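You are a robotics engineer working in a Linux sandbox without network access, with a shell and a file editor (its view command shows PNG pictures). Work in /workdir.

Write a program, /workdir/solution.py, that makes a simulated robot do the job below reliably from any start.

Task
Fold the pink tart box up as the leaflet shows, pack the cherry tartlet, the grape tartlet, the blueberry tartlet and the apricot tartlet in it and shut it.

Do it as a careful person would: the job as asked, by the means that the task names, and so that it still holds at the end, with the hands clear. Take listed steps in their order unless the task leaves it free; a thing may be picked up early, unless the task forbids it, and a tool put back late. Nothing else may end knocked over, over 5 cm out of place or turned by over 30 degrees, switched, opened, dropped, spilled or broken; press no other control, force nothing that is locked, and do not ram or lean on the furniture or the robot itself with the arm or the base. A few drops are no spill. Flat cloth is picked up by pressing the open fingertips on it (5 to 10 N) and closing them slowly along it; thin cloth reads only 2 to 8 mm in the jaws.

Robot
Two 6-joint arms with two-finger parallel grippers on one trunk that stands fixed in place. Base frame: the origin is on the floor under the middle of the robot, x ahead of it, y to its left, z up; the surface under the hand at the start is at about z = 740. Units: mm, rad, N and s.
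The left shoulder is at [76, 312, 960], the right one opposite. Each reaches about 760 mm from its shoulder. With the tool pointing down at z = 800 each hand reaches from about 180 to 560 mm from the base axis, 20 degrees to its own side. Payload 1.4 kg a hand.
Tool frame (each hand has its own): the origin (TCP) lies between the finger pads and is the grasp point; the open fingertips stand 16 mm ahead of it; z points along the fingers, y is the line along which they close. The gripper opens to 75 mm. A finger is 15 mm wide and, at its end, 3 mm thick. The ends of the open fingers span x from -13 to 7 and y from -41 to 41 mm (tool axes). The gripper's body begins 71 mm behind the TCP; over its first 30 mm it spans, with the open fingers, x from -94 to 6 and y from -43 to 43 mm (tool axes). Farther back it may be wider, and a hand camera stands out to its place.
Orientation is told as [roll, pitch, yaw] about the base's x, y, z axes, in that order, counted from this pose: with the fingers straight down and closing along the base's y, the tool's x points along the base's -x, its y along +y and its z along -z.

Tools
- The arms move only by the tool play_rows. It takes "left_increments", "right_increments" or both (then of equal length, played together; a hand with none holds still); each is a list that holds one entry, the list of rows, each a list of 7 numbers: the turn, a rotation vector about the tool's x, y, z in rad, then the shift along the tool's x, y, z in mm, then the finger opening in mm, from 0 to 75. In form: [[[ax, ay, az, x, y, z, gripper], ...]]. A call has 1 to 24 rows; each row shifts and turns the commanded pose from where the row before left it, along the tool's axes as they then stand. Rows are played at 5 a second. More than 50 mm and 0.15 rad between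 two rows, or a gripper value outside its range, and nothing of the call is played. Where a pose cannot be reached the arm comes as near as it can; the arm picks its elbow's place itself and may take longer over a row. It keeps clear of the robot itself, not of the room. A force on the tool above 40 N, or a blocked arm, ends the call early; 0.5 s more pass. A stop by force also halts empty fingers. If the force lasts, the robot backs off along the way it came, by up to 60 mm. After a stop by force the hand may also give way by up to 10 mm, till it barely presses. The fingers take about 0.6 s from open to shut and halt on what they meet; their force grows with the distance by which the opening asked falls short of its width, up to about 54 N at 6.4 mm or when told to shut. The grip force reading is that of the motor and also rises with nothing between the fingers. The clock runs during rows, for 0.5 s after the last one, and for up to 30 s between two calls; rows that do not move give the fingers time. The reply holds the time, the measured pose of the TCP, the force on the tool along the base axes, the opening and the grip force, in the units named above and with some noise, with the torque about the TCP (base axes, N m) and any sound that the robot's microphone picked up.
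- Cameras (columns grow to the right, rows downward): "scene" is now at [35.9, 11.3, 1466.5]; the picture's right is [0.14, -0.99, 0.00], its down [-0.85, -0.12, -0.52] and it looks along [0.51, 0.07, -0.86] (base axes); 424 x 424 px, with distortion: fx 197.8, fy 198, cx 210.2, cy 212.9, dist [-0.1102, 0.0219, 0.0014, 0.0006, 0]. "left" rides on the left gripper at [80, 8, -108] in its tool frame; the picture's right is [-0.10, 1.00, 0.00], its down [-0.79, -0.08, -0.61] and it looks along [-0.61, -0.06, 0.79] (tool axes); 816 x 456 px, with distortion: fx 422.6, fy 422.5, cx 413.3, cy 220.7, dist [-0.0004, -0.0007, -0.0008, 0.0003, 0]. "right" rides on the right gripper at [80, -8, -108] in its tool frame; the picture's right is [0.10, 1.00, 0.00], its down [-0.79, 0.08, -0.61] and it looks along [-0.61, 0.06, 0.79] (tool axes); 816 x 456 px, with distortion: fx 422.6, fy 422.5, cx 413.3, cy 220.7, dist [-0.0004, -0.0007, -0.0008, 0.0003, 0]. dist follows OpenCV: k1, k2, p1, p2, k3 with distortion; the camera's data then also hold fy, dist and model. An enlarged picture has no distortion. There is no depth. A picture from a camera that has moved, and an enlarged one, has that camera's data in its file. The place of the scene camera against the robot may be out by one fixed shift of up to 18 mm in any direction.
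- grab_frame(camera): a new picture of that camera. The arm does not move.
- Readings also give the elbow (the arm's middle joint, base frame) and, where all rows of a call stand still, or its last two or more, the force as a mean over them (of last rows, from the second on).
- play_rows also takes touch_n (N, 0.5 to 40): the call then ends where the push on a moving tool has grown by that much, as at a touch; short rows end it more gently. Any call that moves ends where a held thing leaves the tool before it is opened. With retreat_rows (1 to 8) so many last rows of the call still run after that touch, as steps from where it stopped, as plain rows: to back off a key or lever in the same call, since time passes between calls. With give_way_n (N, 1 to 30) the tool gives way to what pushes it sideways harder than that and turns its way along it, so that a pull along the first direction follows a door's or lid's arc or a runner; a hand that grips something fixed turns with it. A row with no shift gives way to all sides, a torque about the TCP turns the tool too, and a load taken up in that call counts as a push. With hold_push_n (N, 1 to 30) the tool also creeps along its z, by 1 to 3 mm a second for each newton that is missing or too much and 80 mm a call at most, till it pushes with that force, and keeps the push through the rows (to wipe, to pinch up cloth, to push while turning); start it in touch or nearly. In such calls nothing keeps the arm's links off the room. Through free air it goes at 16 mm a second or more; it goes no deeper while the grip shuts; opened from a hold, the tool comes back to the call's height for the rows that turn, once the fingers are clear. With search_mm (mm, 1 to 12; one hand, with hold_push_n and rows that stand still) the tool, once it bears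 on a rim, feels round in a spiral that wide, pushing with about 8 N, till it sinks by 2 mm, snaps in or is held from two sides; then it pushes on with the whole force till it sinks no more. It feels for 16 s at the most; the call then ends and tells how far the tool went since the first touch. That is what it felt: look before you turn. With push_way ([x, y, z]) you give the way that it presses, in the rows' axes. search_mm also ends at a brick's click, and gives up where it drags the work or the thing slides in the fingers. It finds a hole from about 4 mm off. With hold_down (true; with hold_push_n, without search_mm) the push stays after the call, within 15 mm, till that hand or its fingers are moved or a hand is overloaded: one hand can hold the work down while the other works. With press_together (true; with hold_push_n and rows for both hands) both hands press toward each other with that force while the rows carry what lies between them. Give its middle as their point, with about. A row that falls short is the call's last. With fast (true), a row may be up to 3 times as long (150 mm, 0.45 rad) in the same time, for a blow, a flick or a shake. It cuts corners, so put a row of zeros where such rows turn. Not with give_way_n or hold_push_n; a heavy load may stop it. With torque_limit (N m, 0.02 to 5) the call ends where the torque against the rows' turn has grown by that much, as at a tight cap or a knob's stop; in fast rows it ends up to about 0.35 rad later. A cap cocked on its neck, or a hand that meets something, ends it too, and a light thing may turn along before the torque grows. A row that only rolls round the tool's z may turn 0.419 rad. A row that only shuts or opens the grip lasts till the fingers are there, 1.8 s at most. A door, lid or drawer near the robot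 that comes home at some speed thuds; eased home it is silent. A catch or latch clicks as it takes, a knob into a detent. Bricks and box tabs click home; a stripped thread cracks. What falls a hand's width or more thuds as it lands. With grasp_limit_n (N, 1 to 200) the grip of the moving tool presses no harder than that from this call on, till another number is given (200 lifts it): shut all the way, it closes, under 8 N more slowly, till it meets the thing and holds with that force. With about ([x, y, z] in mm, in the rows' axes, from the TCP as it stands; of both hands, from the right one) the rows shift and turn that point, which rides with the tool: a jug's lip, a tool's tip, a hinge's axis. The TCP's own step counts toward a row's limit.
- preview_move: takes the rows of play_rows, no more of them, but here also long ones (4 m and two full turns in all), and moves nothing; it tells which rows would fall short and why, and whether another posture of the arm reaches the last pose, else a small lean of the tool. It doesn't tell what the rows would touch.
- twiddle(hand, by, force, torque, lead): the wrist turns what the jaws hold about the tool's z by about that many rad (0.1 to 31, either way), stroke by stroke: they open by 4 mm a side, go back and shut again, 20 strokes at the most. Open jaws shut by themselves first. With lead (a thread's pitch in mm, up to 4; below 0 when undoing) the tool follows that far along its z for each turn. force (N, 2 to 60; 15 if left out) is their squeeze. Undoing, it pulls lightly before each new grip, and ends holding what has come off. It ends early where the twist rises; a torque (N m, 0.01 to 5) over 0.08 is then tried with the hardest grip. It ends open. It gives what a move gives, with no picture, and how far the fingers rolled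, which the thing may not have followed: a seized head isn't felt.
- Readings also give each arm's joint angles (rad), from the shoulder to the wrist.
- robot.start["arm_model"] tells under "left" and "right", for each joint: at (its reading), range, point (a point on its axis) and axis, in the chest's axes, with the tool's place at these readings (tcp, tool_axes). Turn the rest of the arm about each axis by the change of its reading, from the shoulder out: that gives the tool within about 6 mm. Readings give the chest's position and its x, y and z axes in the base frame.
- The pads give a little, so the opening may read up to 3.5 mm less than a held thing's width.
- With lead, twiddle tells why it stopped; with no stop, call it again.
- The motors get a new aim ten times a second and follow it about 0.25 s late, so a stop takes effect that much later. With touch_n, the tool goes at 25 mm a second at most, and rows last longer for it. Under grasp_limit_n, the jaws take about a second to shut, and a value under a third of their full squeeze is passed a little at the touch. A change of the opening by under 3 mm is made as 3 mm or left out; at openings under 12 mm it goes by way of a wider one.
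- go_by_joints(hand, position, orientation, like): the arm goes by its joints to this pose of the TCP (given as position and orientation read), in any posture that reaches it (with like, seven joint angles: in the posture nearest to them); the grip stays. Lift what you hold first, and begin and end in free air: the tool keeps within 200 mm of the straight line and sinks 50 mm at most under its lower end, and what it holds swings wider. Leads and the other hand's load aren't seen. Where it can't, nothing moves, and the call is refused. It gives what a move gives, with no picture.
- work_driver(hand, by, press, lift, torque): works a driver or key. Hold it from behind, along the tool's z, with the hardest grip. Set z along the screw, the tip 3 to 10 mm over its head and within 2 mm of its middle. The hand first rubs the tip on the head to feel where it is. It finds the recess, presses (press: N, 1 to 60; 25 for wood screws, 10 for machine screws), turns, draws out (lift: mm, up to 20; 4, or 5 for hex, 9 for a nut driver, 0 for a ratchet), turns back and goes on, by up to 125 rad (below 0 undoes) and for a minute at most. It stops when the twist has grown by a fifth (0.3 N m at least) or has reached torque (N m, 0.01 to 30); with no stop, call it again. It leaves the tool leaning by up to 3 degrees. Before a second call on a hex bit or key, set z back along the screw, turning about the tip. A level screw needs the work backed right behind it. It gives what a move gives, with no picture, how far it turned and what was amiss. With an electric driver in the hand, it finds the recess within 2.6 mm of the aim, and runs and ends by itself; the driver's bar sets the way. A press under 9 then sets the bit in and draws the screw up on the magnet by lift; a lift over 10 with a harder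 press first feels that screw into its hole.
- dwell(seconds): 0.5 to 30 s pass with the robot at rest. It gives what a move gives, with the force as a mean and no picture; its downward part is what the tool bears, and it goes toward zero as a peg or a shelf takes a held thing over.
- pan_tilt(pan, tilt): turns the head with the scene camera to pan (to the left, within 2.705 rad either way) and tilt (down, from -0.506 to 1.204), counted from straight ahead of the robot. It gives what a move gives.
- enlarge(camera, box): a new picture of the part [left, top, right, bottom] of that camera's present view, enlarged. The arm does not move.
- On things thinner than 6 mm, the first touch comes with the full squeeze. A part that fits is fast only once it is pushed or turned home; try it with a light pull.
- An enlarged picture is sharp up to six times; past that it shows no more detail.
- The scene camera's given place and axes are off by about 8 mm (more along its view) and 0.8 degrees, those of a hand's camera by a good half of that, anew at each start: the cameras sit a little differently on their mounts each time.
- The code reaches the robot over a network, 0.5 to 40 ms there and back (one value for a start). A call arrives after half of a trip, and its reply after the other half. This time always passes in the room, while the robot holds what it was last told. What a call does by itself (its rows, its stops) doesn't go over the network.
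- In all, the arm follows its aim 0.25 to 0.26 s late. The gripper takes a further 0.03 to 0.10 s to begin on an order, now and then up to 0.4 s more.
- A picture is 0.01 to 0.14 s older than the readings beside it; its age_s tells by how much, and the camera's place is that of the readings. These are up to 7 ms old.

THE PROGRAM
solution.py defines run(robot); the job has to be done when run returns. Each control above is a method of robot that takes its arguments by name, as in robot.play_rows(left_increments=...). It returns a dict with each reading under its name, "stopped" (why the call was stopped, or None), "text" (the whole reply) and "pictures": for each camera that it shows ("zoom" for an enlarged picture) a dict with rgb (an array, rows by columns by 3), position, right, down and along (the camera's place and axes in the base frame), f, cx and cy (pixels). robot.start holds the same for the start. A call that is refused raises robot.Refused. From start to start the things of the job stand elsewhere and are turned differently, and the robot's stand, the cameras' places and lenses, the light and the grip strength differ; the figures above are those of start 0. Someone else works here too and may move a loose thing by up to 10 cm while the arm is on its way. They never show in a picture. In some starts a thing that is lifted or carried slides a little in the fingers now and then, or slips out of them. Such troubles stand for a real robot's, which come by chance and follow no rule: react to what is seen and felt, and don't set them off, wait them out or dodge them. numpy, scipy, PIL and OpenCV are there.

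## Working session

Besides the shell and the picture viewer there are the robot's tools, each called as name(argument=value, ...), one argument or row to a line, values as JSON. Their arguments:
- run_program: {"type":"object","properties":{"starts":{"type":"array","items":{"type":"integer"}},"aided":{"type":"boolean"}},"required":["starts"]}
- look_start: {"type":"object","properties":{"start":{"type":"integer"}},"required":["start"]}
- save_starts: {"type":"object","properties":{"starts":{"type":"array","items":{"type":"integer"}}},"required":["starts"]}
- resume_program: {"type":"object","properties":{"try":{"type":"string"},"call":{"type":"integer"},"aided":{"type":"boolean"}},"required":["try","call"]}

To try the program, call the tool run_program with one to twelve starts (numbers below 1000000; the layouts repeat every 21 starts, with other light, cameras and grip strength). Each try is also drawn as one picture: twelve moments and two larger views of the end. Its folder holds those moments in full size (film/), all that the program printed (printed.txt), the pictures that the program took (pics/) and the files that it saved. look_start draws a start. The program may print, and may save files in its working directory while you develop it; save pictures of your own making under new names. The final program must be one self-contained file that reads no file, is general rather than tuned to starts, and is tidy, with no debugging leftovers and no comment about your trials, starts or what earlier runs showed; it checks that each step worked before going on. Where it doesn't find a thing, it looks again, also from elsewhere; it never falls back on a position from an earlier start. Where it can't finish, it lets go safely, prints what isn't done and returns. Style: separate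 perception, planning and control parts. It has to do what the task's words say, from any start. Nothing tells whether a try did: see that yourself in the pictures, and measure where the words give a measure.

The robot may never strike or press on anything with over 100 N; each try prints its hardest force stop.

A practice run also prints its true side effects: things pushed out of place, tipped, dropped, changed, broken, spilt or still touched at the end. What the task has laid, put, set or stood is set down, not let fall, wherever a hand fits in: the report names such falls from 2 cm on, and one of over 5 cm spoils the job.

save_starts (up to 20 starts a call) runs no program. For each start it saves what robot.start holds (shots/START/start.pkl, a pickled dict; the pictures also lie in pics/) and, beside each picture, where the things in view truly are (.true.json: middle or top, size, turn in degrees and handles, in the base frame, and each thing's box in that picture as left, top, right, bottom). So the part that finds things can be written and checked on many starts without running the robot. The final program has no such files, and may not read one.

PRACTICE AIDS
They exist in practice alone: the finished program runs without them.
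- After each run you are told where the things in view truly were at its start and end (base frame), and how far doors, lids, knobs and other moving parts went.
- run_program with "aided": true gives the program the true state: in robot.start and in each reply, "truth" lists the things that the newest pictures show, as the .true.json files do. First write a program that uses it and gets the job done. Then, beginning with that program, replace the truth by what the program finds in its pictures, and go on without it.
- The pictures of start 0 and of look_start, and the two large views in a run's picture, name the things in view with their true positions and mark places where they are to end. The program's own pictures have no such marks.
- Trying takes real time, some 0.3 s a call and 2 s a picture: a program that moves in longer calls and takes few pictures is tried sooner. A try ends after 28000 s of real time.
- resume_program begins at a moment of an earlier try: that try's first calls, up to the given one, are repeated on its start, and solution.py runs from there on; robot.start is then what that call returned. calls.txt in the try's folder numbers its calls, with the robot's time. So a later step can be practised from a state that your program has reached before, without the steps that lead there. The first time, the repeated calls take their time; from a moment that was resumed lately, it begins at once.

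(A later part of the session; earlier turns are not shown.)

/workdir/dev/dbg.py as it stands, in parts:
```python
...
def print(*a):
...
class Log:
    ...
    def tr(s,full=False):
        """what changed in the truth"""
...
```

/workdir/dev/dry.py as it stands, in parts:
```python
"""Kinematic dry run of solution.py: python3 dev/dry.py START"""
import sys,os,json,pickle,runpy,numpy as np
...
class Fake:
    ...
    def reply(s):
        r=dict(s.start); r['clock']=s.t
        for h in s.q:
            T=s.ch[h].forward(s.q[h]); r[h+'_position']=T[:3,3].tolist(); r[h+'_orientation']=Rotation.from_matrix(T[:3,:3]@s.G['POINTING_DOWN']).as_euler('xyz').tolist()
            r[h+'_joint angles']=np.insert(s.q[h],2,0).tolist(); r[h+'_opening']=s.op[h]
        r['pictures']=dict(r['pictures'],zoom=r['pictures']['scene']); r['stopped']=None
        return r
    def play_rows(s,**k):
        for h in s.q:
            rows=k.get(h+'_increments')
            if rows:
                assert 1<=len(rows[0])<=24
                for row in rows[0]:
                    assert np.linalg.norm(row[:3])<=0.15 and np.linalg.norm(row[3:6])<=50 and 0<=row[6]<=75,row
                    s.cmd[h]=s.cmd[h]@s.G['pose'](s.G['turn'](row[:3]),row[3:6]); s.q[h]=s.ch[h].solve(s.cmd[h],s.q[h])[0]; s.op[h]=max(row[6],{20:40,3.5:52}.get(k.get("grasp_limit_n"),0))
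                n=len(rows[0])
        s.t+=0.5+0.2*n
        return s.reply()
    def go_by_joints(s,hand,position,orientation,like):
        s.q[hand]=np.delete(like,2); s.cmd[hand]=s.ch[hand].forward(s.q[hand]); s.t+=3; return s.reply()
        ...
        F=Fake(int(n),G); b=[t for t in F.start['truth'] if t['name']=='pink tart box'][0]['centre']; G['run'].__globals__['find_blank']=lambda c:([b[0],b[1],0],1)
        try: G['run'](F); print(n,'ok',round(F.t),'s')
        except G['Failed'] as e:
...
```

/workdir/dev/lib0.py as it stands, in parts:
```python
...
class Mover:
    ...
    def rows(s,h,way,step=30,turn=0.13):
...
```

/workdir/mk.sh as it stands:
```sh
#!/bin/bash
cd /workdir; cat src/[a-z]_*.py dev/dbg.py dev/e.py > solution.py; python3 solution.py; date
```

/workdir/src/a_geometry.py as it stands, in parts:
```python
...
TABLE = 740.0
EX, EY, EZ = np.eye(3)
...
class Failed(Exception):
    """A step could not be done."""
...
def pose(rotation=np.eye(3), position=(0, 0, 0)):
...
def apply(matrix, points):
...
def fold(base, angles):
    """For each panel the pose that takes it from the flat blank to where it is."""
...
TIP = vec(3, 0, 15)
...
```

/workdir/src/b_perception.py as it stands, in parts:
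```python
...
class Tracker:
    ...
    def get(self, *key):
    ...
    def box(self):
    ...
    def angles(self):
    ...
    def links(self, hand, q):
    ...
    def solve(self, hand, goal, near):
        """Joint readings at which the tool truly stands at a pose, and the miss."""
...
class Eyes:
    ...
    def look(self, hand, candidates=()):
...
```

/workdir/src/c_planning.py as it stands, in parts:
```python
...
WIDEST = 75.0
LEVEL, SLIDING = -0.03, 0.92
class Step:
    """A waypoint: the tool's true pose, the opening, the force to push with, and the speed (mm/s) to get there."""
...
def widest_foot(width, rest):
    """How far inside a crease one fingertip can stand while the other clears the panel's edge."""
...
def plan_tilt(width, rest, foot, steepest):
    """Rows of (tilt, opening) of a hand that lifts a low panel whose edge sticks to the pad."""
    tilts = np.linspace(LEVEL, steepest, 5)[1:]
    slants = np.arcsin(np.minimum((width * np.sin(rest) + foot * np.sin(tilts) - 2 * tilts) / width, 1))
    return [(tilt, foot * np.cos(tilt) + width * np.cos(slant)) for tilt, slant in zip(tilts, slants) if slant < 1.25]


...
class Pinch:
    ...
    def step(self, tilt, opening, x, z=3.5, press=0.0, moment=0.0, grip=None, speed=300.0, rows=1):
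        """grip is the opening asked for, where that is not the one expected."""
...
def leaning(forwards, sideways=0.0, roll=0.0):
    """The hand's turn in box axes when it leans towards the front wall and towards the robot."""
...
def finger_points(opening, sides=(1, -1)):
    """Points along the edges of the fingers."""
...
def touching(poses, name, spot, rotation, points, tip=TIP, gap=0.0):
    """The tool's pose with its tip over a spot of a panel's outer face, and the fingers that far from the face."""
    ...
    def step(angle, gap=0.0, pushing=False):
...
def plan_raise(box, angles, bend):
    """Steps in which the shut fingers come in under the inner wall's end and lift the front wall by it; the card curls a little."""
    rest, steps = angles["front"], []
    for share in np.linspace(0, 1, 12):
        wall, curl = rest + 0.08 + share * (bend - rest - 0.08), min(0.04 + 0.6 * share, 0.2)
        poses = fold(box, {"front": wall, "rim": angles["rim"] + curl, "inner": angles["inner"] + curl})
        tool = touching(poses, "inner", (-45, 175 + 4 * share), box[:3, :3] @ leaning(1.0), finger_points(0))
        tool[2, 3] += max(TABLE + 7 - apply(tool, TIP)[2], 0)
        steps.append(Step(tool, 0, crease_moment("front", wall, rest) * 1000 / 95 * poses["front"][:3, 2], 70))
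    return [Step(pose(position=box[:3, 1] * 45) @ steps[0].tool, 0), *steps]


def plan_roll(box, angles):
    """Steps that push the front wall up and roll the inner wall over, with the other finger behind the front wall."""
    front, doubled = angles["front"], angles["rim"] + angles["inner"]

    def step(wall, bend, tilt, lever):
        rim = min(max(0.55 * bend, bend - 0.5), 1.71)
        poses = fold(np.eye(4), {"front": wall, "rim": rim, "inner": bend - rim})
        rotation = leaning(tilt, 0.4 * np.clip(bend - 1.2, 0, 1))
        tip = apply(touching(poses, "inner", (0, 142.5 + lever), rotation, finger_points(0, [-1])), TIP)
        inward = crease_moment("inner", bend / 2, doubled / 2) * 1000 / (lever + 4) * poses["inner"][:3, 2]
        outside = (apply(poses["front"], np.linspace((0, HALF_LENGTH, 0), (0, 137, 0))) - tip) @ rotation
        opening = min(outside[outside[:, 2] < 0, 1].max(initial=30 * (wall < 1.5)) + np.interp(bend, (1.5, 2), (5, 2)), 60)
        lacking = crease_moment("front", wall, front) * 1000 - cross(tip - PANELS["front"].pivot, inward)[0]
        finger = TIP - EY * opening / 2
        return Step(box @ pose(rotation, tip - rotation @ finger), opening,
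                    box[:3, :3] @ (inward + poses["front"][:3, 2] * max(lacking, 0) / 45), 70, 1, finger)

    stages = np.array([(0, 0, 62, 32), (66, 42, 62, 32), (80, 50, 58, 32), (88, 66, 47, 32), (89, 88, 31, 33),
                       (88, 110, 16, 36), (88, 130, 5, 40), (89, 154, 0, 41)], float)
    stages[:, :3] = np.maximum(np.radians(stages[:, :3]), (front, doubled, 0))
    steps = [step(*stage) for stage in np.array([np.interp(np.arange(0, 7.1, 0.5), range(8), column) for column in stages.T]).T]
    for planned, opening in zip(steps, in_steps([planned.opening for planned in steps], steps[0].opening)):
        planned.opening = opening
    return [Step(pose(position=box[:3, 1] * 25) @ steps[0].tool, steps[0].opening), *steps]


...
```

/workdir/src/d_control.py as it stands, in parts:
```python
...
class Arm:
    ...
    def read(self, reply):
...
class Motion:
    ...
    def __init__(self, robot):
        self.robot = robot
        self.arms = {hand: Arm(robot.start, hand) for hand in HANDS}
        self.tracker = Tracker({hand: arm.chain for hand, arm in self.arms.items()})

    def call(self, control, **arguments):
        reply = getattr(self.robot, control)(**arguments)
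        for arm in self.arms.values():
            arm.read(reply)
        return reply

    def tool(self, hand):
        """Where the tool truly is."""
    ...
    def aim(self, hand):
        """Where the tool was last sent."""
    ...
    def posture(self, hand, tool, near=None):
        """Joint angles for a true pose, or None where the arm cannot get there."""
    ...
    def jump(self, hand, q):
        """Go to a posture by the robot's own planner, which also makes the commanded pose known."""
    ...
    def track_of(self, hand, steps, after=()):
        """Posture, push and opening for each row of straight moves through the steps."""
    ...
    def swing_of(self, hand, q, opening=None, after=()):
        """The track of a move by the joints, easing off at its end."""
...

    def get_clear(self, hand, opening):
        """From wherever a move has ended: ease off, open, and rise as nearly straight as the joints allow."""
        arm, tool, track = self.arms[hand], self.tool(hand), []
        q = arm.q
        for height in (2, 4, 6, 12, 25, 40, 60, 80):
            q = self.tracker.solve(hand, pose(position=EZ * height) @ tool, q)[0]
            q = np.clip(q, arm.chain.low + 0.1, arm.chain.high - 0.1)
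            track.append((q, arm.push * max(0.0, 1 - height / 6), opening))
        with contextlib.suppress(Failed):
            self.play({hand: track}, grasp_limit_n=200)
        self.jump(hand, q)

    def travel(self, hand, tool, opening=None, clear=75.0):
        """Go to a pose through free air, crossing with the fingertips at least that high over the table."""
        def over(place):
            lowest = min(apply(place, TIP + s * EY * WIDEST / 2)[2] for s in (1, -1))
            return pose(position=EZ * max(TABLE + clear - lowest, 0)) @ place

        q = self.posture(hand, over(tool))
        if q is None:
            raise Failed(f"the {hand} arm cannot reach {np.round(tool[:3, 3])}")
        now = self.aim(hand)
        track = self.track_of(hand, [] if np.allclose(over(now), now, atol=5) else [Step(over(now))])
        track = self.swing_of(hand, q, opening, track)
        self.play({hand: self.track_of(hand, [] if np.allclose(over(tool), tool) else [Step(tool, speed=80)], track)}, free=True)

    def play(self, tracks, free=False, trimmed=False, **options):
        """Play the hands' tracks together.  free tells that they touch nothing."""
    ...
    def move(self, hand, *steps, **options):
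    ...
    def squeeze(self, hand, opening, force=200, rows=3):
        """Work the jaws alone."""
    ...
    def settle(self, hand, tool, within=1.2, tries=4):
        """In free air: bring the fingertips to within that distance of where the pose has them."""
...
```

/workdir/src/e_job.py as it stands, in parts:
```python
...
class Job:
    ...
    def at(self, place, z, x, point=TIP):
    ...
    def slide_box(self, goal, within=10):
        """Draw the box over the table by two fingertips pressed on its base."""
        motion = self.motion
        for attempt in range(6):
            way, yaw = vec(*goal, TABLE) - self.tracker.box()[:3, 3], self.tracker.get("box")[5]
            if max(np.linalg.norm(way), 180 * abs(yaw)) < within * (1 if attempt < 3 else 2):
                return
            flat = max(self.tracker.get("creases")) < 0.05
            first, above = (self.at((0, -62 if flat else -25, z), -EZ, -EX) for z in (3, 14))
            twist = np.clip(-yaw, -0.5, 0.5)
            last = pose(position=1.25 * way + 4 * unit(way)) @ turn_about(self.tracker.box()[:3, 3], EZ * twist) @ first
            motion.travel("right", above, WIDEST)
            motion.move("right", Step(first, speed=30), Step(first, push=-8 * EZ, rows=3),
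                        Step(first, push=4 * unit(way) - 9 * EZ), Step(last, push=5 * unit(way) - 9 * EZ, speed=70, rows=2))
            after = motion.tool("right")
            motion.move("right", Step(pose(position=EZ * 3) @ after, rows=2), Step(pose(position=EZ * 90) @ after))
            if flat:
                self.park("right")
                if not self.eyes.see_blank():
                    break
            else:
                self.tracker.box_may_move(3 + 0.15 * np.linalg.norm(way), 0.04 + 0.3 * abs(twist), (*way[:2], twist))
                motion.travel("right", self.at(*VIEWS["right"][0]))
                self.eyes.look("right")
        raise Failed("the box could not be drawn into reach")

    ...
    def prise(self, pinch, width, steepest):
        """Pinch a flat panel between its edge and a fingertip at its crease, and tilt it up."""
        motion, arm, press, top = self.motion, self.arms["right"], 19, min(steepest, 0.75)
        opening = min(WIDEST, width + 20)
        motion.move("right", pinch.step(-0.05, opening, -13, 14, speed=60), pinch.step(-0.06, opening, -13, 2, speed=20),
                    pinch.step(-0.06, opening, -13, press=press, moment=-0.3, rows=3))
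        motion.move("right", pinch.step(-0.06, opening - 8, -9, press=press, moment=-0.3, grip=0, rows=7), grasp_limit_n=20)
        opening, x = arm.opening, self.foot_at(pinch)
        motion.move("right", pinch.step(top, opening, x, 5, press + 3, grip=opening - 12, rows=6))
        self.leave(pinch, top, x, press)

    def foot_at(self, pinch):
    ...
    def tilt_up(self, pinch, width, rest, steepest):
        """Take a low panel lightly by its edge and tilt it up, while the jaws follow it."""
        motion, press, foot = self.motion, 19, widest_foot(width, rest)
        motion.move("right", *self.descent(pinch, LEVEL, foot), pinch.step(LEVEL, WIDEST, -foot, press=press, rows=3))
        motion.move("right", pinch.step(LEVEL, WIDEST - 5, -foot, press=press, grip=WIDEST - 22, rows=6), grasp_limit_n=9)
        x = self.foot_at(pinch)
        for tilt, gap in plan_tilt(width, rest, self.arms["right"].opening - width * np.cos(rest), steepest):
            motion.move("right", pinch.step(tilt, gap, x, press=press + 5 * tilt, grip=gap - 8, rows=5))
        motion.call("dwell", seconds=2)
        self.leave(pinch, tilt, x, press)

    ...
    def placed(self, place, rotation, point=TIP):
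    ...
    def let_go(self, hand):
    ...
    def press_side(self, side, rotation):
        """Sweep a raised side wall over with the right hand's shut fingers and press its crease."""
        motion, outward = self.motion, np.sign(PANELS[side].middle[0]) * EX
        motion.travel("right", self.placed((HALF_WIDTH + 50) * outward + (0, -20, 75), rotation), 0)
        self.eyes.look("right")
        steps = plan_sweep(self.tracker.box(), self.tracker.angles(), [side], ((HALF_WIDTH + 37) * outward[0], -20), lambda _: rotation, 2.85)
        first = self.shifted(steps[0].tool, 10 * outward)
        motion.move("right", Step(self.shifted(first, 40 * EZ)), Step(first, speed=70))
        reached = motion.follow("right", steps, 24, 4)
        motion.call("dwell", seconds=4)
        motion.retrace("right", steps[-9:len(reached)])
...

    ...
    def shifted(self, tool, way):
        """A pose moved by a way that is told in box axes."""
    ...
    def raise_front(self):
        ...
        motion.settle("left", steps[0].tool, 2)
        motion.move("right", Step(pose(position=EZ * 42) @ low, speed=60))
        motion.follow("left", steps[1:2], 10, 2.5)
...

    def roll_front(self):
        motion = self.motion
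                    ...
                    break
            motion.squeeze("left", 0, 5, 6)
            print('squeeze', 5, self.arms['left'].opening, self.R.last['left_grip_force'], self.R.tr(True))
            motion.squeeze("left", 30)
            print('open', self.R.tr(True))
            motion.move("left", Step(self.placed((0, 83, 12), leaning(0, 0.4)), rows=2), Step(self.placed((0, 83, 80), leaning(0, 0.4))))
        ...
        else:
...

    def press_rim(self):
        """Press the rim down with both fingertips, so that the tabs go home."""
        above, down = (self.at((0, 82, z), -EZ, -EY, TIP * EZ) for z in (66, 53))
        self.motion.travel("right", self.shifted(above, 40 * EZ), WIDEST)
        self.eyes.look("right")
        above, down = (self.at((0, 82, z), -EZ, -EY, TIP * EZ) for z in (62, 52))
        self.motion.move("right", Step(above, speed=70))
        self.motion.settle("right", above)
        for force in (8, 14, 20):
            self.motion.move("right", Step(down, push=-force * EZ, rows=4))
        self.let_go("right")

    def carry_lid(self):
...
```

```bash
cd /workdir; for d in runs/06[45]_start*; do grep -B4 -E "cut short" $d/out.txt | cut -c1-150 | sed -E 's/e\[[^]]*\] //' | grep -v "^--" | sed "s/^/${d:5} /" ; done | head -70; sed -n 1,140p src/b_perception.py
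```

```text
064_start0 #93 fold_over r[60 5 1][129 4 -1] F[4 0 15] g69/11 | FS=10 
064_start0    touch 68.8 22.0 -21.0 20.5 
064_start0 #95 press_again l[3 168 2] F[-4 4 21] g0/37 | (420,-188,2)y-1 FS=14 
064_start0 #95 fold_over r[63 4 6][121 4 27] F[-5 -2 1] g62/0 | 
064_start0 far side: a move was cut short (stopped in row 6 (right hand): the force on the tool passed its limit at 40 N (the readings are from after the stop); 
064_start0 #223 crease_front l[2 178 2] F[-7 6 7] g0/37 | 
064_start0 #224 crease_front l[10 162 2] F[-6 8 5] g0/38 | front=3 rim=21 inner=14 
064_start0 #226 press_again r[-1 -40 0] F[-2 -3 24] g0/42 | (414,-212,1)y-2 front=17 rim=25 
064_start0 #226 crease_front l[13 135 5] F[1 0 -1] g0/0 | 
064_start0 FAILED a move was cut short (stopped in row 3 (left hand): the force on the tool passed its limit at 40 N (the readings are from after the stop); the 
064_start1 #200 crease_front l[3 198 4] F[-6 10 9] g0/39 | 
064_start1 #201 crease_front l[10 179 4] F[-4 12 9] g0/39 | rim=1 inner=20 
064_start1 #203 press_again r[-2 -36 1] F[-0 -1 24] g0/39 | front=5 rim=4 inner=24 
064_start1 #203 crease_front l[12 169 5] F[0 -0 -0] g0/0 | 
064_start1 FAILED a move was cut short (stopped in row 3 (left hand): the force on the tool passed its limit at 40 N (the readings are from after the stop); the 
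064_start4 #431 fold_over r[49 -233 3][124 -233 1] F[2 0 19] g75/0 | 
064_start4 #432 fold_over r[50 -233 4][115 -233 3] F[2 0 14] g65/11 | 
064_start4    touch 64.6 31.6 -26.9 26.3 
064_start4 #433 fold_over r[53 -235 4][79 -235 31] F[1 -1 13] g37/0 | (347,-191,2)y-18 NFE=87 FW=57 
064_start4 far wing: a move was cut short (row 9 (row 9: the arm would meet the robot's body; short by 5.0 mm and 0.0 rad))
064_start5 #50 fold_over r[-60 0 4][-130 -0 3] F[-4 0 21] g70/8 | NS=13 
064_start5    touch 69.9 22.4 -21.8 22.1 
064_start5 #52 press_again l[2 168 2] F[-3 3 20] g0/40 | NS=15 
064_start5 #52 fold_over r[-65 0 5][-128 -1 18] F[2 1 2] g64/0 | 
064_start5 near side: a move was cut short (stopped in row 4 (right hand): the force on the tool passed its limit at 40 N (the readings are from after the stop);
064_start5 #188 crease_front l[2 207 2] F[-3 1 5] g0/40 | 
064_start5 #189 crease_front l[5 200 2] F[-5 7 7] g0/41 | 
064_start5 #191 press_again r[1 -38 4] F[-4 -1 23] g0/41 | (398,-207,1)y1 front=1 rim=11 inner=11 
064_start5 #191 crease_front l[10 181 6] F[1 -1 -0] g0/0 | 
064_start5 FAILED a move was cut short (stopped in row 3 (left hand): the force on the tool passed its limit at 40 N (the readings are from after the stop); the 
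064_start9 #309 fold_over r[46 -233 3][121 -233 1] F[3 1 19] g75/0 | 
064_start9 #310 fold_over r[48 -233 3][113 -233 2] F[4 -1 16] g65/8 | 
064_start9    touch 65.2 33.1 -29.2 28.5 
064_start9 #311 fold_over r[61 -232 21][74 -232 30] F[-1 1 4] g15/14 | (384,-213,2)y-6 FW=87 
064_start9 far wing: a move was cut short (stopped in row 16 (right hand): the held thing left the tool; the commanded pose is now the measured one)
064_start9 #331 fold_over r[-24 -269 3][-24 -344 1] F[-1 -1 19] g75/0 | 
064_start9 #332 fold_over r[-23 -270 3][-24 -337 0] F[1 -3 18] g67/8 | 
064_start9    touch 67.3 30.9 -28.8 28.3 
064_start9 #333 fold_over r[-23 -286 9][-24 -306 35] F[1 0 3] g34/3 | (383,-200,2)y-8 flap=72 
064_start9 flap: a move was cut short (stopped in row 12 (right hand): the held thing left the tool; the commanded pose is now the measured one)
065_start0 #69 tilt_up r[-63 -1 3][-109 -1 20] F[-4 0 18] g50/0 | NS=67 
065_start0 #70 tilt_up r[-68 -1 3][-104 -1 25] F[-4 0 20] g42/0 | NS=78 
065_start0 #72 press_again l[1 170 2] F[-4 1 22] g0/41 | NS=85 
065_start0 #72 tilt_up r[-79 -1 10][-103 -1 35] F[1 1 3] g35/6 | 
065_start0 near side: a move was cut short (stopped in row 5 (right hand): the held thing left the tool; the commanded pose is now the measured one)
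065_start1 #87 tilt_up r[67 4 3][115 3 23] F[4 1 12] g53/0 | FS=52 
065_start1 #88 tilt_up r[68 4 3][109 4 33] F[7 -0 7] g50/0 | FS=64 
065_start1 #90 press_again l[0 169 4] F[0 2 19] g0/38 | (407,-186,2)y-3 FS=34 
065_start1 #90 tilt_up r[71 3 8][100 2 41] F[0 -0 1] g44/0 | 
065_start1 far side: a move was cut short (stopped in row 5 (right hand): the held thing left the tool; the commanded pose is now the measured one)
065_start1 #421 tilt_up r[-24 -274 3][-24 -333 15] F[2 -2 18] g60/7 | flap=40 
065_start1 #422 tilt_up r[-24 -276 3][-24 -324 24] F[-0 -2 18] g53/0 | (403,-175,2)y-10 flap=60 FW=88 
065_start1 #423 tilt_up r[-24 -278 3][-25 -314 29] F[-1 -3 23] g45/0 | (404,-173,2)y-10 flap=73 
065_start1 #424 tilt_up r[-24 -288 7][-24 -310 35] F[-1 -0 5] g36/0 | (406,-165,2)y-10 flap=71 
065_start1 flap: a move was cut short (stopped in row 5 (right hand): the held thing left the tool; the commanded pose is now the measured one)
065_start4 #80 tilt_up r[69 2 3][118 1 24] F[4 0 15] g53/1 | FS=45 
065_start4 #81 tilt_up r[72 2 4][112 1 33] F[6 -0 7] g49/0 | FS=57 
065_start4 #83 press_again l[0 169 2] F[-2 3 21] g0/44 | (396,-194,2)y0 FS=31 
065_start4 #83 tilt_up r[75 2 7][105 1 43] F[1 -0 -0] g46/0 | 
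065_start4 far side: a move was cut short (stopped in row 5 (right hand): the held thing left the tool; the commanded pose is now the measured one)
065_start6 #96 tilt_up r[68 4 4][117 4 25] F[6 0 14] g54/2 | FS=48 
065_start6 #97 tilt_up r[70 4 4][110 3 34] F[7 -0 8] g50/0 | FS=60 
065_start6 #99 press_again l[-0 169 1] F[-1 2 21] g0/42 | (386,-186,2)y-3 FS=31 
065_start6 #99 tilt_up r[77 4 8][106 3 42] F[0 0 0] g45/0 | 
065_start6 far side: a move was cut short (stopped in row 5 (right hand): the held thing left the tool; the commanded pose is now the measured one)
065_start6 #452 tilt_up r[-24 -271 4][-25 -331 16] F[2 -2 20] g62/11 | (384,-176,2)y-11 flap=43 FW=92 
065_start6 #453 tilt_up r[-24 -273 4][-25 -321 24] F[-0 -3 21] g52/0 | (384,-175,2)y-11 flap=62 
065_start6 #454 tilt_up r[-23 -275 4][-24 -312 30] F[-3 -3 23] g45/0 | (384,-173,2)y-11 flap=76 
065_start6 #455 tilt_up r[-24 -283 9][-24 -305 35] F[1 1 2] g34/1 | (388,-161,2)y-11 flap=74 FW=91 
065_start6 flap: a move was cut short (stopped in row 5 (right hand): the held thing left the tool; the commanded pose is now the measured one)


# ======================================================================================
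# Perception
# ======================================================================================

class Camera:
    """A picture with its lens.  The pose's axes are right, down and along."""

    def __init__(self, picture):
        self.rgb = np.asarray(picture["rgb"])
        self.focal = vec(picture["f"], picture.get("fy") or picture["f"])
        self.centre = vec(picture["cx"], picture["cy"])
        dist = picture.get("dist")
        self.dist = np.zeros(5) if dist is None else vec(*dist)
        self.given = pose(axes(picture["along"], picture["right"]), picture["position"])
        self.pose = self.given

    def project(self, points):
        local = (points - self.pose[:3, 3]) @ self.pose[:3, :3]
        depth = np.maximum(local[..., 2], 1.0)
        x, y = local[..., 0] / depth, local[..., 1] / depth
        k1, k2, p1, p2, k3 = self.dist
        r2 = np.minimum(x * x + y * y, 4.0)
        gain = 1 + r2 * (k1 + r2 * (k2 + r2 * k3))
        bent = np.stack([x * gain + 2 * p1 * x * y + p2 * (r2 + 2 * x * x),
                         y * gain + p1 * (r2 + 2 * y * y) + 2 * p2 * x * y], -1)
        return bent * self.focal + self.centre

    def slopes(self, points):
        """Pixels per mm of each point's motion along x, y and z."""
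        at = self.project(points)
        return np.stack([self.project(points + 0.1 * axis) - at for axis in np.eye(3)], -1) / 0.1

    def shows(self, pixels, border=3):
        height, width = self.rgb.shape[:2]
        return ((pixels > border) & (pixels < vec(width, height) - 1 - border)).all(-1)


def sample(image, pixels, order=1):
    return map_coordinates(image, [pixels[..., 1], pixels[..., 0]], order=order, mode="nearest")


def image_normals(slopes, tangents, outward):
    along = unit(np.einsum("nij,nj->ni", slopes, tangents))
    normals = along[:, ::-1] * [1, -1]
    return normals * np.sign((normals * np.einsum("nij,nj->ni", slopes, outward)).sum(1))[:, None]


def find_drops(image, pixels, normals, reach, blocked=None):
    """Along each normal, within its reach: where the image falls most steeply, and by how much."""
    steps = np.arange(-np.ceil(reach.max()) - 1.5, np.ceil(reach.max()) + 1.6, 0.5)
    lines = pixels[:, None] + normals[:, None] * steps[:, None]
    beside = 1.5 * normals[:, None, ::-1] * [1, -1]
    profile = (sample(image, lines - beside) + sample(image, lines) + sample(image, lines + beside)) / 3
    drops, steps = profile[:, :-4] - profile[:, 4:], steps[2:-2]
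    if blocked is not None:
        drops = drops * (1 - sample(blocked, lines[:, 2:-2], 0))
    favour = np.clip(1 - 0.5 * (steps / (reach[:, None] + 0.5)) ** 2, 0, 1) * (np.abs(steps) <= reach[:, None])
    best = np.clip((drops * favour).argmax(1), 1, len(steps) - 2)
    before, peak, after = (drops[np.arange(len(best)), best + k] for k in (-1, 0, 1))
    shift = np.clip(0.5 * (before - after) / np.minimum(before - 2 * peak + after, -1e-6), -1, 1)
    return steps[best] + 0.5 * shift, np.where(peak >= np.maximum(before, after), peak, 0.0)


def points_along(a, b, spacing, inset=1.5):
    length = np.linalg.norm(b - a)
    count = int((length - 2 * inset) / spacing + 0.6)
    shares = (inset + (np.arange(count) + 0.5) / max(count, 1) * (length - 2 * inset)) / length
    return a + shares[:, None] * (b - a)


def make_edge_points():
    """Points on the blank's cut edges and creases: place, direction, outward normal, panel, edge, kind."""
    rows = []

    def add(name, a, b, outward, crease):
        for point in points_along(a, b, 5.0):
            rows.append((*point, CARD / 2, *unit(b - a), 0, *outward, 0, list(PANELS).index(name), add.edge, crease))
        add.edge += 1

    add.edge = 0
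    for panel in PANELS.values():
        for a, b in panel.cuts:
            normal = unit(b - a)[::-1] * [1, -1]
            add(panel.name, a, b, normal * np.sign(normal @ (a - panel.middle)), 0)
        if panel.parent:
            a, b = (vec(*p, 0) - panel.pivot for p in panel.outline[[0, -1]])
            a, b = (panel.pivot[:2] + panel.axis[:2] * (p @ panel.axis) for p in (a, b))
            normal = panel.axis[1::-1] * [1, -1]
            add(panel.name, a, b, normal * np.sign(normal @ (a - panel.middle)), 1)
    for slot in SLOTS:
        for a, b in zip(slot, slot[1:]):
            add("base", a, b, unit(slot[:4].mean(0) - (a + b) / 2), 0)
    rows = np.array(rows)
    return rows[:, :3], rows[:, 3:6], rows[:, 6:9], rows[:, 9].astype(int), rows[:, 10].astype(int), rows[:, 11] > 0


EDGE_AT, EDGE_ALONG, EDGE_OUT, EDGE_PANEL, EDGE_ID, EDGE_IS_CREASE = make_edge_points()
MOVED_BY = np.array([[hinge in lineage(name) for hinge in HINGES] for name in PANELS])
PARENT_OF = np.array([list(PANELS).index(panel.parent or "base") for panel in PANELS.values()])


def moved_by(creases):
    """Which panels these creases move."""
    return MOVED_BY[:, [HINGES.index(crease) for crease in creases]].any(1)


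def panels_hit(poses, eye, points):
    """For each panel and sight line: how far behind the point the line meets the panel (nan: not at all)."""
    behind = np.full((len(PANELS), len(points)), np.nan)
    for i, (name, panel) in enumerate(PANELS.items()):
        rotation, origin = poses[name][:3, :3], poses[name][:3, 3]
        start, ends = (eye - origin) @ rotation, (points - origin) @ rotation
        ways = unit(ends - start)
        travel = (CARD / 2 - start[2]) / np.where(np.abs(ways[:, 2]) < 1e-6, 1e-6, ways[:, 2])
        hit = (panel.outside(start + ways * travel[:, None]) < 0) & (travel > 0)
        behind[i, hit] = (travel - np.linalg.norm(ends - start, axis=1))[hit]
    return behind


def visible_edges(poses, eye):
    """The box's edge points that an eye sees with card on their inner side and something else outside."""
    placed = np.array(list(poses.values()))
    rotations = placed[EDGE_PANEL, :3, :3]
    points = np.einsum("nij,nj->ni", rotations, EDGE_AT) + placed[EDGE_PANEL, :3, 3]
    along, outward = (np.einsum("nij,nj->ni", rotations, v) for v in (EDGE_ALONG, EDGE_OUT))
    view = unit(eye - points)
    facing = (rotations[:, :, 2] * view).sum(1)
    cut_shows = ((outward * view).sum(1) > 0.15) & ~EDGE_IS_CREASE
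    across = unit(cross(along, view))
    across *= np.sign((across * outward).sum(1))[:, None]
    parent_inward = np.einsum("nij,nj->ni", placed[PARENT_OF[EDGE_PANEL], :3, :3], EDGE_OUT)
    on_skyline = (parent_inward * across).sum(1) < 0.05
    points = points + CARD / 2 * np.where(EDGE_IS_CREASE[:, None], across, np.sign(facing)[:, None] * rotations[:, :, 2])
    own = np.arange(len(PANELS))[:, None] == EDGE_PANEL
    before = np.where(own, np.nan, panels_hit(poses, eye, points - 1.5 * across))
    beyond = np.where(own, np.nan, panels_hit(poses, eye, points + 2.0 * across))
    hidden = (before < -2.5).any(0) | (beyond < -2.5).any(0)
    against_card = (beyond > -2.5).any(0)
```

```bash
cd /workdir; cp -r src bak/src_065; python3 - <<'E'
import re
def sub(f,a,b,n=1):
    s=open(f).read(); assert s.count(a)>=1,(f,a); open(f,'w').write(s.replace(a,b) if n==0 else s.replace(a,b,n))
C,D,J='src/c_planning.py','src/d_control.py','src/e_job.py'
sub(C,'''    tilts = np.linspace(LEVEL, steepest, 5)[1:]''','''    tilts = np.linspace(LEVEL, min(steepest, 0.64), 5)[1:]''')
sub(C,'if slant < 1.25]','if slant < 1.15]')
sub(C,'''        wall, curl = rest + 0.08 + share * (bend - rest - 0.08), min(0.04 + 0.6 * share, 0.2)
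        poses = fold(box, {"front": wall, "rim": angles["rim"] + curl, "inner": angles["inner"] + curl})
        tool = touching(poses, "inner", (-45, 175 + 4 * share), box[:3, :3] @ leaning(1.0), finger_points(0))
        tool[2, 3] += max(TABLE + 7 - apply(tool, TIP)[2], 0)
''','''        wall, curl = max(rest, 0.25) + share * (bend - max(rest, 0.25)), min(0.08 + 0.5 * share, 0.2)
        poses = fold(box, {"front": wall, "rim": angles["rim"] + curl, "inner": angles["inner"] + curl})
        tool = touching(poses, "inner", (-45, 175 + 4 * share), box[:3, :3] @ leaning(0.82), finger_points(0))
''')
sub(C,'''    return [Step(pose(position=box[:3, 1] * 45) @ steps[0].tool, 0), *steps]


def plan_roll''','''    return [Step(pose(position=box[:3, 1] * 40) @ steps[0].tool, 0), *steps]


def plan_roll''')
sub(C,'''    return [Step(pose(position=box[:3, 1] * 25) @ steps[0].tool, steps[0].opening), *steps]''','''    return [Step(steps[0].tool @ pose(position=-25 * EZ), steps[0].opening), *steps]''')
sub(D,'''        for arm in self.arms.values():
            arm.read(reply)
        return reply
''','''        for arm in self.arms.values():
            arm.read(reply)
        self.clicks += str(reply.get("heard")).count("click")
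        return reply
''')
sub(D,'''        self.robot = robot
        self.arms''','''        self.robot, self.clicks = robot, 0
        self.arms''')
sub(D,'''    def get_clear(self, hand, opening):
        """From wherever a move has ended: ease off, open, and rise as nearly straight as the joints allow."""
        arm, tool, track = self.arms[hand], self.tool(hand), []
        q = arm.q
        for height in (2, 4, 6, 12, 25, 40, 60, 80):
            q = self.tracker.solve(hand, pose(position=EZ * height) @ tool, q)[0]
            q = np.clip(q, arm.chain.low + 0.1, arm.chain.high - 0.1)
            track.append((q, arm.push * max(0.0, 1 - height / 6), opening))
        with contextlib.suppress(Failed):
            self.play({hand: track}, grasp_limit_n=200)
        self.jump(hand, q)
''','''    def rise_of(self, hand, q, heights):
        """Postures that have the fingertips that far above where they are at q; the hand turns where a joint runs out."""
        chain, tool, postures = self.arms[hand].chain, self.tracker.links(hand, q)[0], []
        for tip in apply(tool, TIP) + np.outer(heights, EZ):
            for _ in range(6):
                q = np.clip(self.tracker.solve(hand, pose(tool[:3, :3], tip - tool[:3, :3] @ TIP), q)[0], chain.low + 0.08, chain.high - 0.08)
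                tool = self.tracker.links(hand, q)[0]
            postures.append(q)
        return postures

    def get_clear(self, hand, opening):
        """From wherever a move has ended: ease off, open, and rise."""
        arm, heights = self.arms[hand], (2, 4, 6, 12, 25, 40, 60, 80)
        postures = self.rise_of(hand, arm.q, heights)
        with contextlib.suppress(Failed):
            self.play({hand: [(q, arm.push * max(0.0, 1 - height / 6), opening) for q, height in zip(postures, heights)]}, grasp_limit_n=200)
        self.jump(hand, postures[-1])
''')
sub(D,'''        def over(place):
            lowest = min(apply(place, TIP + s * EY * WIDEST / 2)[2] for s in (1, -1))
            return pose(position=EZ * max(TABLE + clear - lowest, 0)) @ place

        q = self.posture(hand, over(tool))
        if q is None:
            raise Failed(f"the {hand} arm cannot reach {np.round(tool[:3, 3])}")
        now = self.aim(hand)
        track = self.track_of(hand, [] if np.allclose(over(now), now, atol=5) else [Step(over(now))])
        track = self.swing_of(hand, q, opening, track)
        self.play({hand: self.track_of(hand, [] if np.allclose(over(tool), tool) else [Step(tool, speed=80)], track)}, free=True)
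''','''        def rise(q):
            place = self.tracker.links(hand, q)[0]
            lacking = TABLE + clear - min(apply(place, TIP + s * EY * WIDEST / 2)[2] for s in (1, -1))
            return self.rise_of(hand, q, np.linspace(0, lacking, int(lacking / 18) + 2)[1:]) if lacking > 4 else []

        arm, goal = self.arms[hand], self.posture(hand, tool)
        if goal is None:
            raise Failed(f"the {hand} arm cannot reach {np.round(tool[:3, 3])}")
        descent = [goal, *rise(goal)][::-1]
        track = self.swing_of(hand, descent[0], opening, [(q, np.zeros(6), arm.grip) for q in rise(arm.goal)])
        self.play({hand: track + [(q, *track[-1][1:]) for q in descent[1:]]}, free=True)
''')
sub(J,'''        opening, x = arm.opening, self.foot_at(pinch)
        motion.move("right", pinch.step(top, opening, x, 5, press + 3, grip=opening - 12, rows=6))
''','''        if arm.opening > width - 1:
            x = self.foot_at(pinch) + arm.opening - width
            motion.move("right", pinch.step(-0.06, width - 2, x, press=11, moment=-0.3, grip=width - 6, rows=3),
                        pinch.step(-0.06, width - 2, x, press=press, moment=-0.3, grip=width - 6, rows=3), grasp_limit_n=25)
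        opening, x = arm.opening, self.foot_at(pinch)
        motion.move("right", pinch.step(top, opening, x, 5, press + 3, grip=opening - 12, rows=6), grasp_limit_n=20)
''')
sub(J,'''        x = self.foot_at(pinch)
        for tilt, gap in plan_tilt(width, rest, self.arms["right"].opening - width * np.cos(rest), steepest):
            motion.move("right", pinch.step(tilt, gap, x, press=press + 5 * tilt, grip=gap - 8, rows=5))
''','''        x, tilt, planned = self.foot_at(pinch), LEVEL, arm.opening
        for tilt, gap in plan_tilt(width, rest, planned - width * np.cos(rest), steepest):
            opening, planned = arm.opening + gap - planned, gap
            motion.move("right", pinch.step(tilt, opening, x, press=press + 5 * tilt, grip=opening - 8, rows=4))
''')
sub(J,'''        motion, press, foot = self.motion, 19, widest_foot(width, rest)
        motion.move("right", *self.descent(pinch, LEVEL, foot), pinch.step(LEVEL, WIDEST, -foot, press=press, rows=3))
        motion.move("right", pinch.step(LEVEL, WIDEST - 5''','''        motion, arm, press, foot = self.motion, self.arms["right"], 19, widest_foot(width, rest)
        motion.move("right", *self.descent(pinch, LEVEL, foot), pinch.step(LEVEL, WIDEST, -foot, press=press, rows=3))
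        motion.move("right", pinch.step(LEVEL, WIDEST - 5''')
sub(J,'lambda _: rotation, 2.85)','lambda _: rotation, 2.78)')
sub(J,'Step(pose(position=EZ * 42) @ low, speed=60)','Step(pose(position=EZ * 64) @ low, speed=60)')
sub(J,'''            motion.squeeze("left", 0, 5, 6)
            print('squeeze', 5, self.arms['left'].opening, self.R.last['left_grip_force'], self.R.tr(True))
            motion.squeeze("left", 30)
''','''            self.seat_tabs("left")
''')
sub(J,'''    def roll_front(self):''','''    def seat_tabs(self, hand):
        """With the doubled front wall between the jaws: stroke it downwards, so that the tabs enter their slots, and open."""
        motion = self.motion
        motion.squeeze(hand, 0, 11, 4)
        tool = motion.tool(hand)
        low = pose(position=EZ * (TABLE + 9 - apply(tool, TIP)[2])) @ tool
        motion.move(hand, Step(tool, push=-10 * EZ, rows=2), Step(low, push=-22 * EZ, rows=4), Step(low, push=-22 * EZ, rows=2))
        motion.move(hand, Step(motion.tool(hand), push=-6 * EZ, rows=2))
        motion.squeeze(hand, 30)

    def roll_front(self):''')
sub(J,'''        above, down = (self.at((0, 82, z), -EZ, -EY, TIP * EZ) for z in (66, 53))
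        self.motion.travel("right", self.shifted(above, 40 * EZ), WIDEST)
        self.eyes.look("right")
        above, down = (self.at((0, 82, z), -EZ, -EY, TIP * EZ) for z in (62, 52))
        self.motion.move("right", Step(above, speed=70))
        self.motion.settle("right", above)
        for force in (8, 14, 20):
            self.motion.move("right", Step(down, push=-force * EZ, rows=4))
        self.let_go("right")
''','''        motion = self.motion
        for attempt in range(3):
            if attempt:
                motion.travel("right", self.placed((0, 83, 75), leaning(0)), 45)
                motion.move("right", Step(self.placed((0, 83, 25), leaning(0)), speed=60))
                motion.squeeze("right", 0, 45, 7)
                self.seat_tabs("right")
            motion.travel("right", self.at((0, 80, 106), -EZ, -EY, TIP * EZ), WIDEST)
            self.eyes.look("right")
            above, down = (self.at((0, 80, z), -EZ, -EY, TIP * EZ) for z in (62, 52))
            motion.move("right", Step(above, speed=70))
            motion.settle("right", above)
            for force in (10, 20, 28):
                motion.move("right", Step(down, push=-force * EZ, rows=4))
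                if motion.clicks and force > 10:
                    break
            self.let_go("right")
            if motion.clicks:
                return
        raise Failed("the front wall's tabs do not click home")
''')
sub('dev/dry.py',"r['stopped']=None","r['stopped']=None; r['heard']='click'")
sub('dev/dry.py',"                n=len(rows[0])\n","                    s.low(h)\n                n=len(rows[0])\n")
sub('dev/dry.py',"    def go_by_joints(","""    def low(s,h):
        G=s.G
        if not hasattr(s,'pts'): s.pts=np.vstack([[(x,y,z) for x in np.linspace(-94,6,5) for y in (-43,43) for z in range(-131,-70,10)],[(x,y,z) for x in (60,102) for y in (-31,31) for z in (-95,-125)]]); s.lows={}
        P=G['apply'](s.cmd[h],np.vstack([s.pts,G['finger_points'](s.op[h])[::4]])); import traceback
        who=[f.name for f in traceback.extract_stack()]; who=who[who.index('exp')+1]
        for lim in (0,35):
            z=P[P[:,1]>lim,2].min(initial=999)-740; s.lows[who,lim]=min(s.lows.get((who,lim),999),z)
    def go_by_joints(""")
sub('dev/dry.py',"print(n,'ok',round(F.t),'s')","print(n,'ok',round(F.t),'s; lowest over y>0/35:',*(f'{k[0]} {v:.0f}/{F.lows[k[0],35]:.0f}' for k,v in F.lows.items() if k[1]==0 and v<70))")
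E
./mk.sh; grep -n "^def DRY" dev/dbg.py; python3 dev/dry.py 5
```

```text
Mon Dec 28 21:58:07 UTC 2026
113:def DRY(k,a): return min(1.62,a*2+0.25)Traceback (most recent call last):
  File "/workdir/dev/dry.py", line 49, in <module>
    try: G['run'](F); print(n,'ok',round(F.t),'s; lowest over y>0/35:',*(f'{k[0]} {v:.0f}/{F.lows[k[0],35]:.0f}' for k,v in F.lows.items() if k[1]==0 and v<70))
         ~~~~~~~~^^^
  File "/workdir/solution.py", line 2005, in run
    try: exp(J,resumed(J))
         ~~~^^^^^^^^^^^^^^
  File "/workdir/solution.py", line 2061, in exp
    STAGES[k](J); J.stage=k+1; mark(J,STAGES[k].__name__)
    ~~~~~~~~~^^^
  File "/workdir/solution.py", line 2011, in prep
    J.find_box(); J.calibrate('right')
                  ~~~~~~~~~~~^^^^^^^^^
  File "/workdir/solution.py", line 1423, in calibrate
    self.motion.travel(hand, self.at(*view), WIDEST)
    ~~~~~~~~~~~~~~~~~~^^^^^^^^^^^^^^^^^^^^^^^^^^^^^^
  File "/workdir/solution.py", line 1269, in travel
    self.play({hand: track + [(q, *track[-1][1:]) for q in descent[1:]]}, free=True)
    ~~~~~~~~~^^^^^^^^^^^^^^^^^^^^^^^^^^^^^^^^^^^^^^^^^^^^^^^^^^^^^^^^^^^^^^^^^^^^^^^
  File "/workdir/solution.py", line 1958, in dplay
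    try: play(tracks,free,**k)
         ~~~~^^^^^^^^^^^^^^^^^
  File "/workdir/solution.py", line 1292, in play
    reply = self.call("play_rows", **{f"{hand}_increments": [rows[hand][first:first + 24]] for hand in rows}, **options)
  File "/workdir/solution.py", line 1177, in call
    reply = getattr(self.robot, control)(**arguments)
  File "/workdir/solution.py", line 1906, in g
    r=f(**k); s.take(r); s.n+=1
  File "/workdir/dev/dry.py", line 29, in play_rows
    s.low(h)
    ~~~~~^^^
  File "/workdir/dev/dry.py", line 36, in low
    P=G['apply'](s.cmd[h],np.vstack([s.pts,G['finger_points'](s.op[h])[::4]])); import traceback
                          ~~~~~~~~~^^^^^^^^^^^^^^^^^^^^^^^^^^^^^^^^^^^^^^^^^^
    return _nx.concatenate(arrs, 0, dtype=dtype, casting=casting)
           ~~~~~~~~~~~~~~~^^^^^^^^^^^^^^^^^^^^^^^^^^^^^^^^^^^^^^^
ValueError: all the input array dimensions except for the concatenation axis must match exactly, but along dimension 1, the array at index 0 has size 1 and the array at index 1 has size 3
```

```bash
cd /workdir; sed -i "s/if not hasattr(s,'pts')/if 'pts' not in s.__dict__/" dev/dry.py; python3 dev/dry.py 5 2>&1 | tail -3
```

```text
5 ok 890 s; lowest over y>0/35: sides -76/-76 sides2 -19/34 ears 57/75 pre 13/15 roll -33/-25 carry 15/259 near -18/124 pack 7/7 lower 0/0 tuck 65/65
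```

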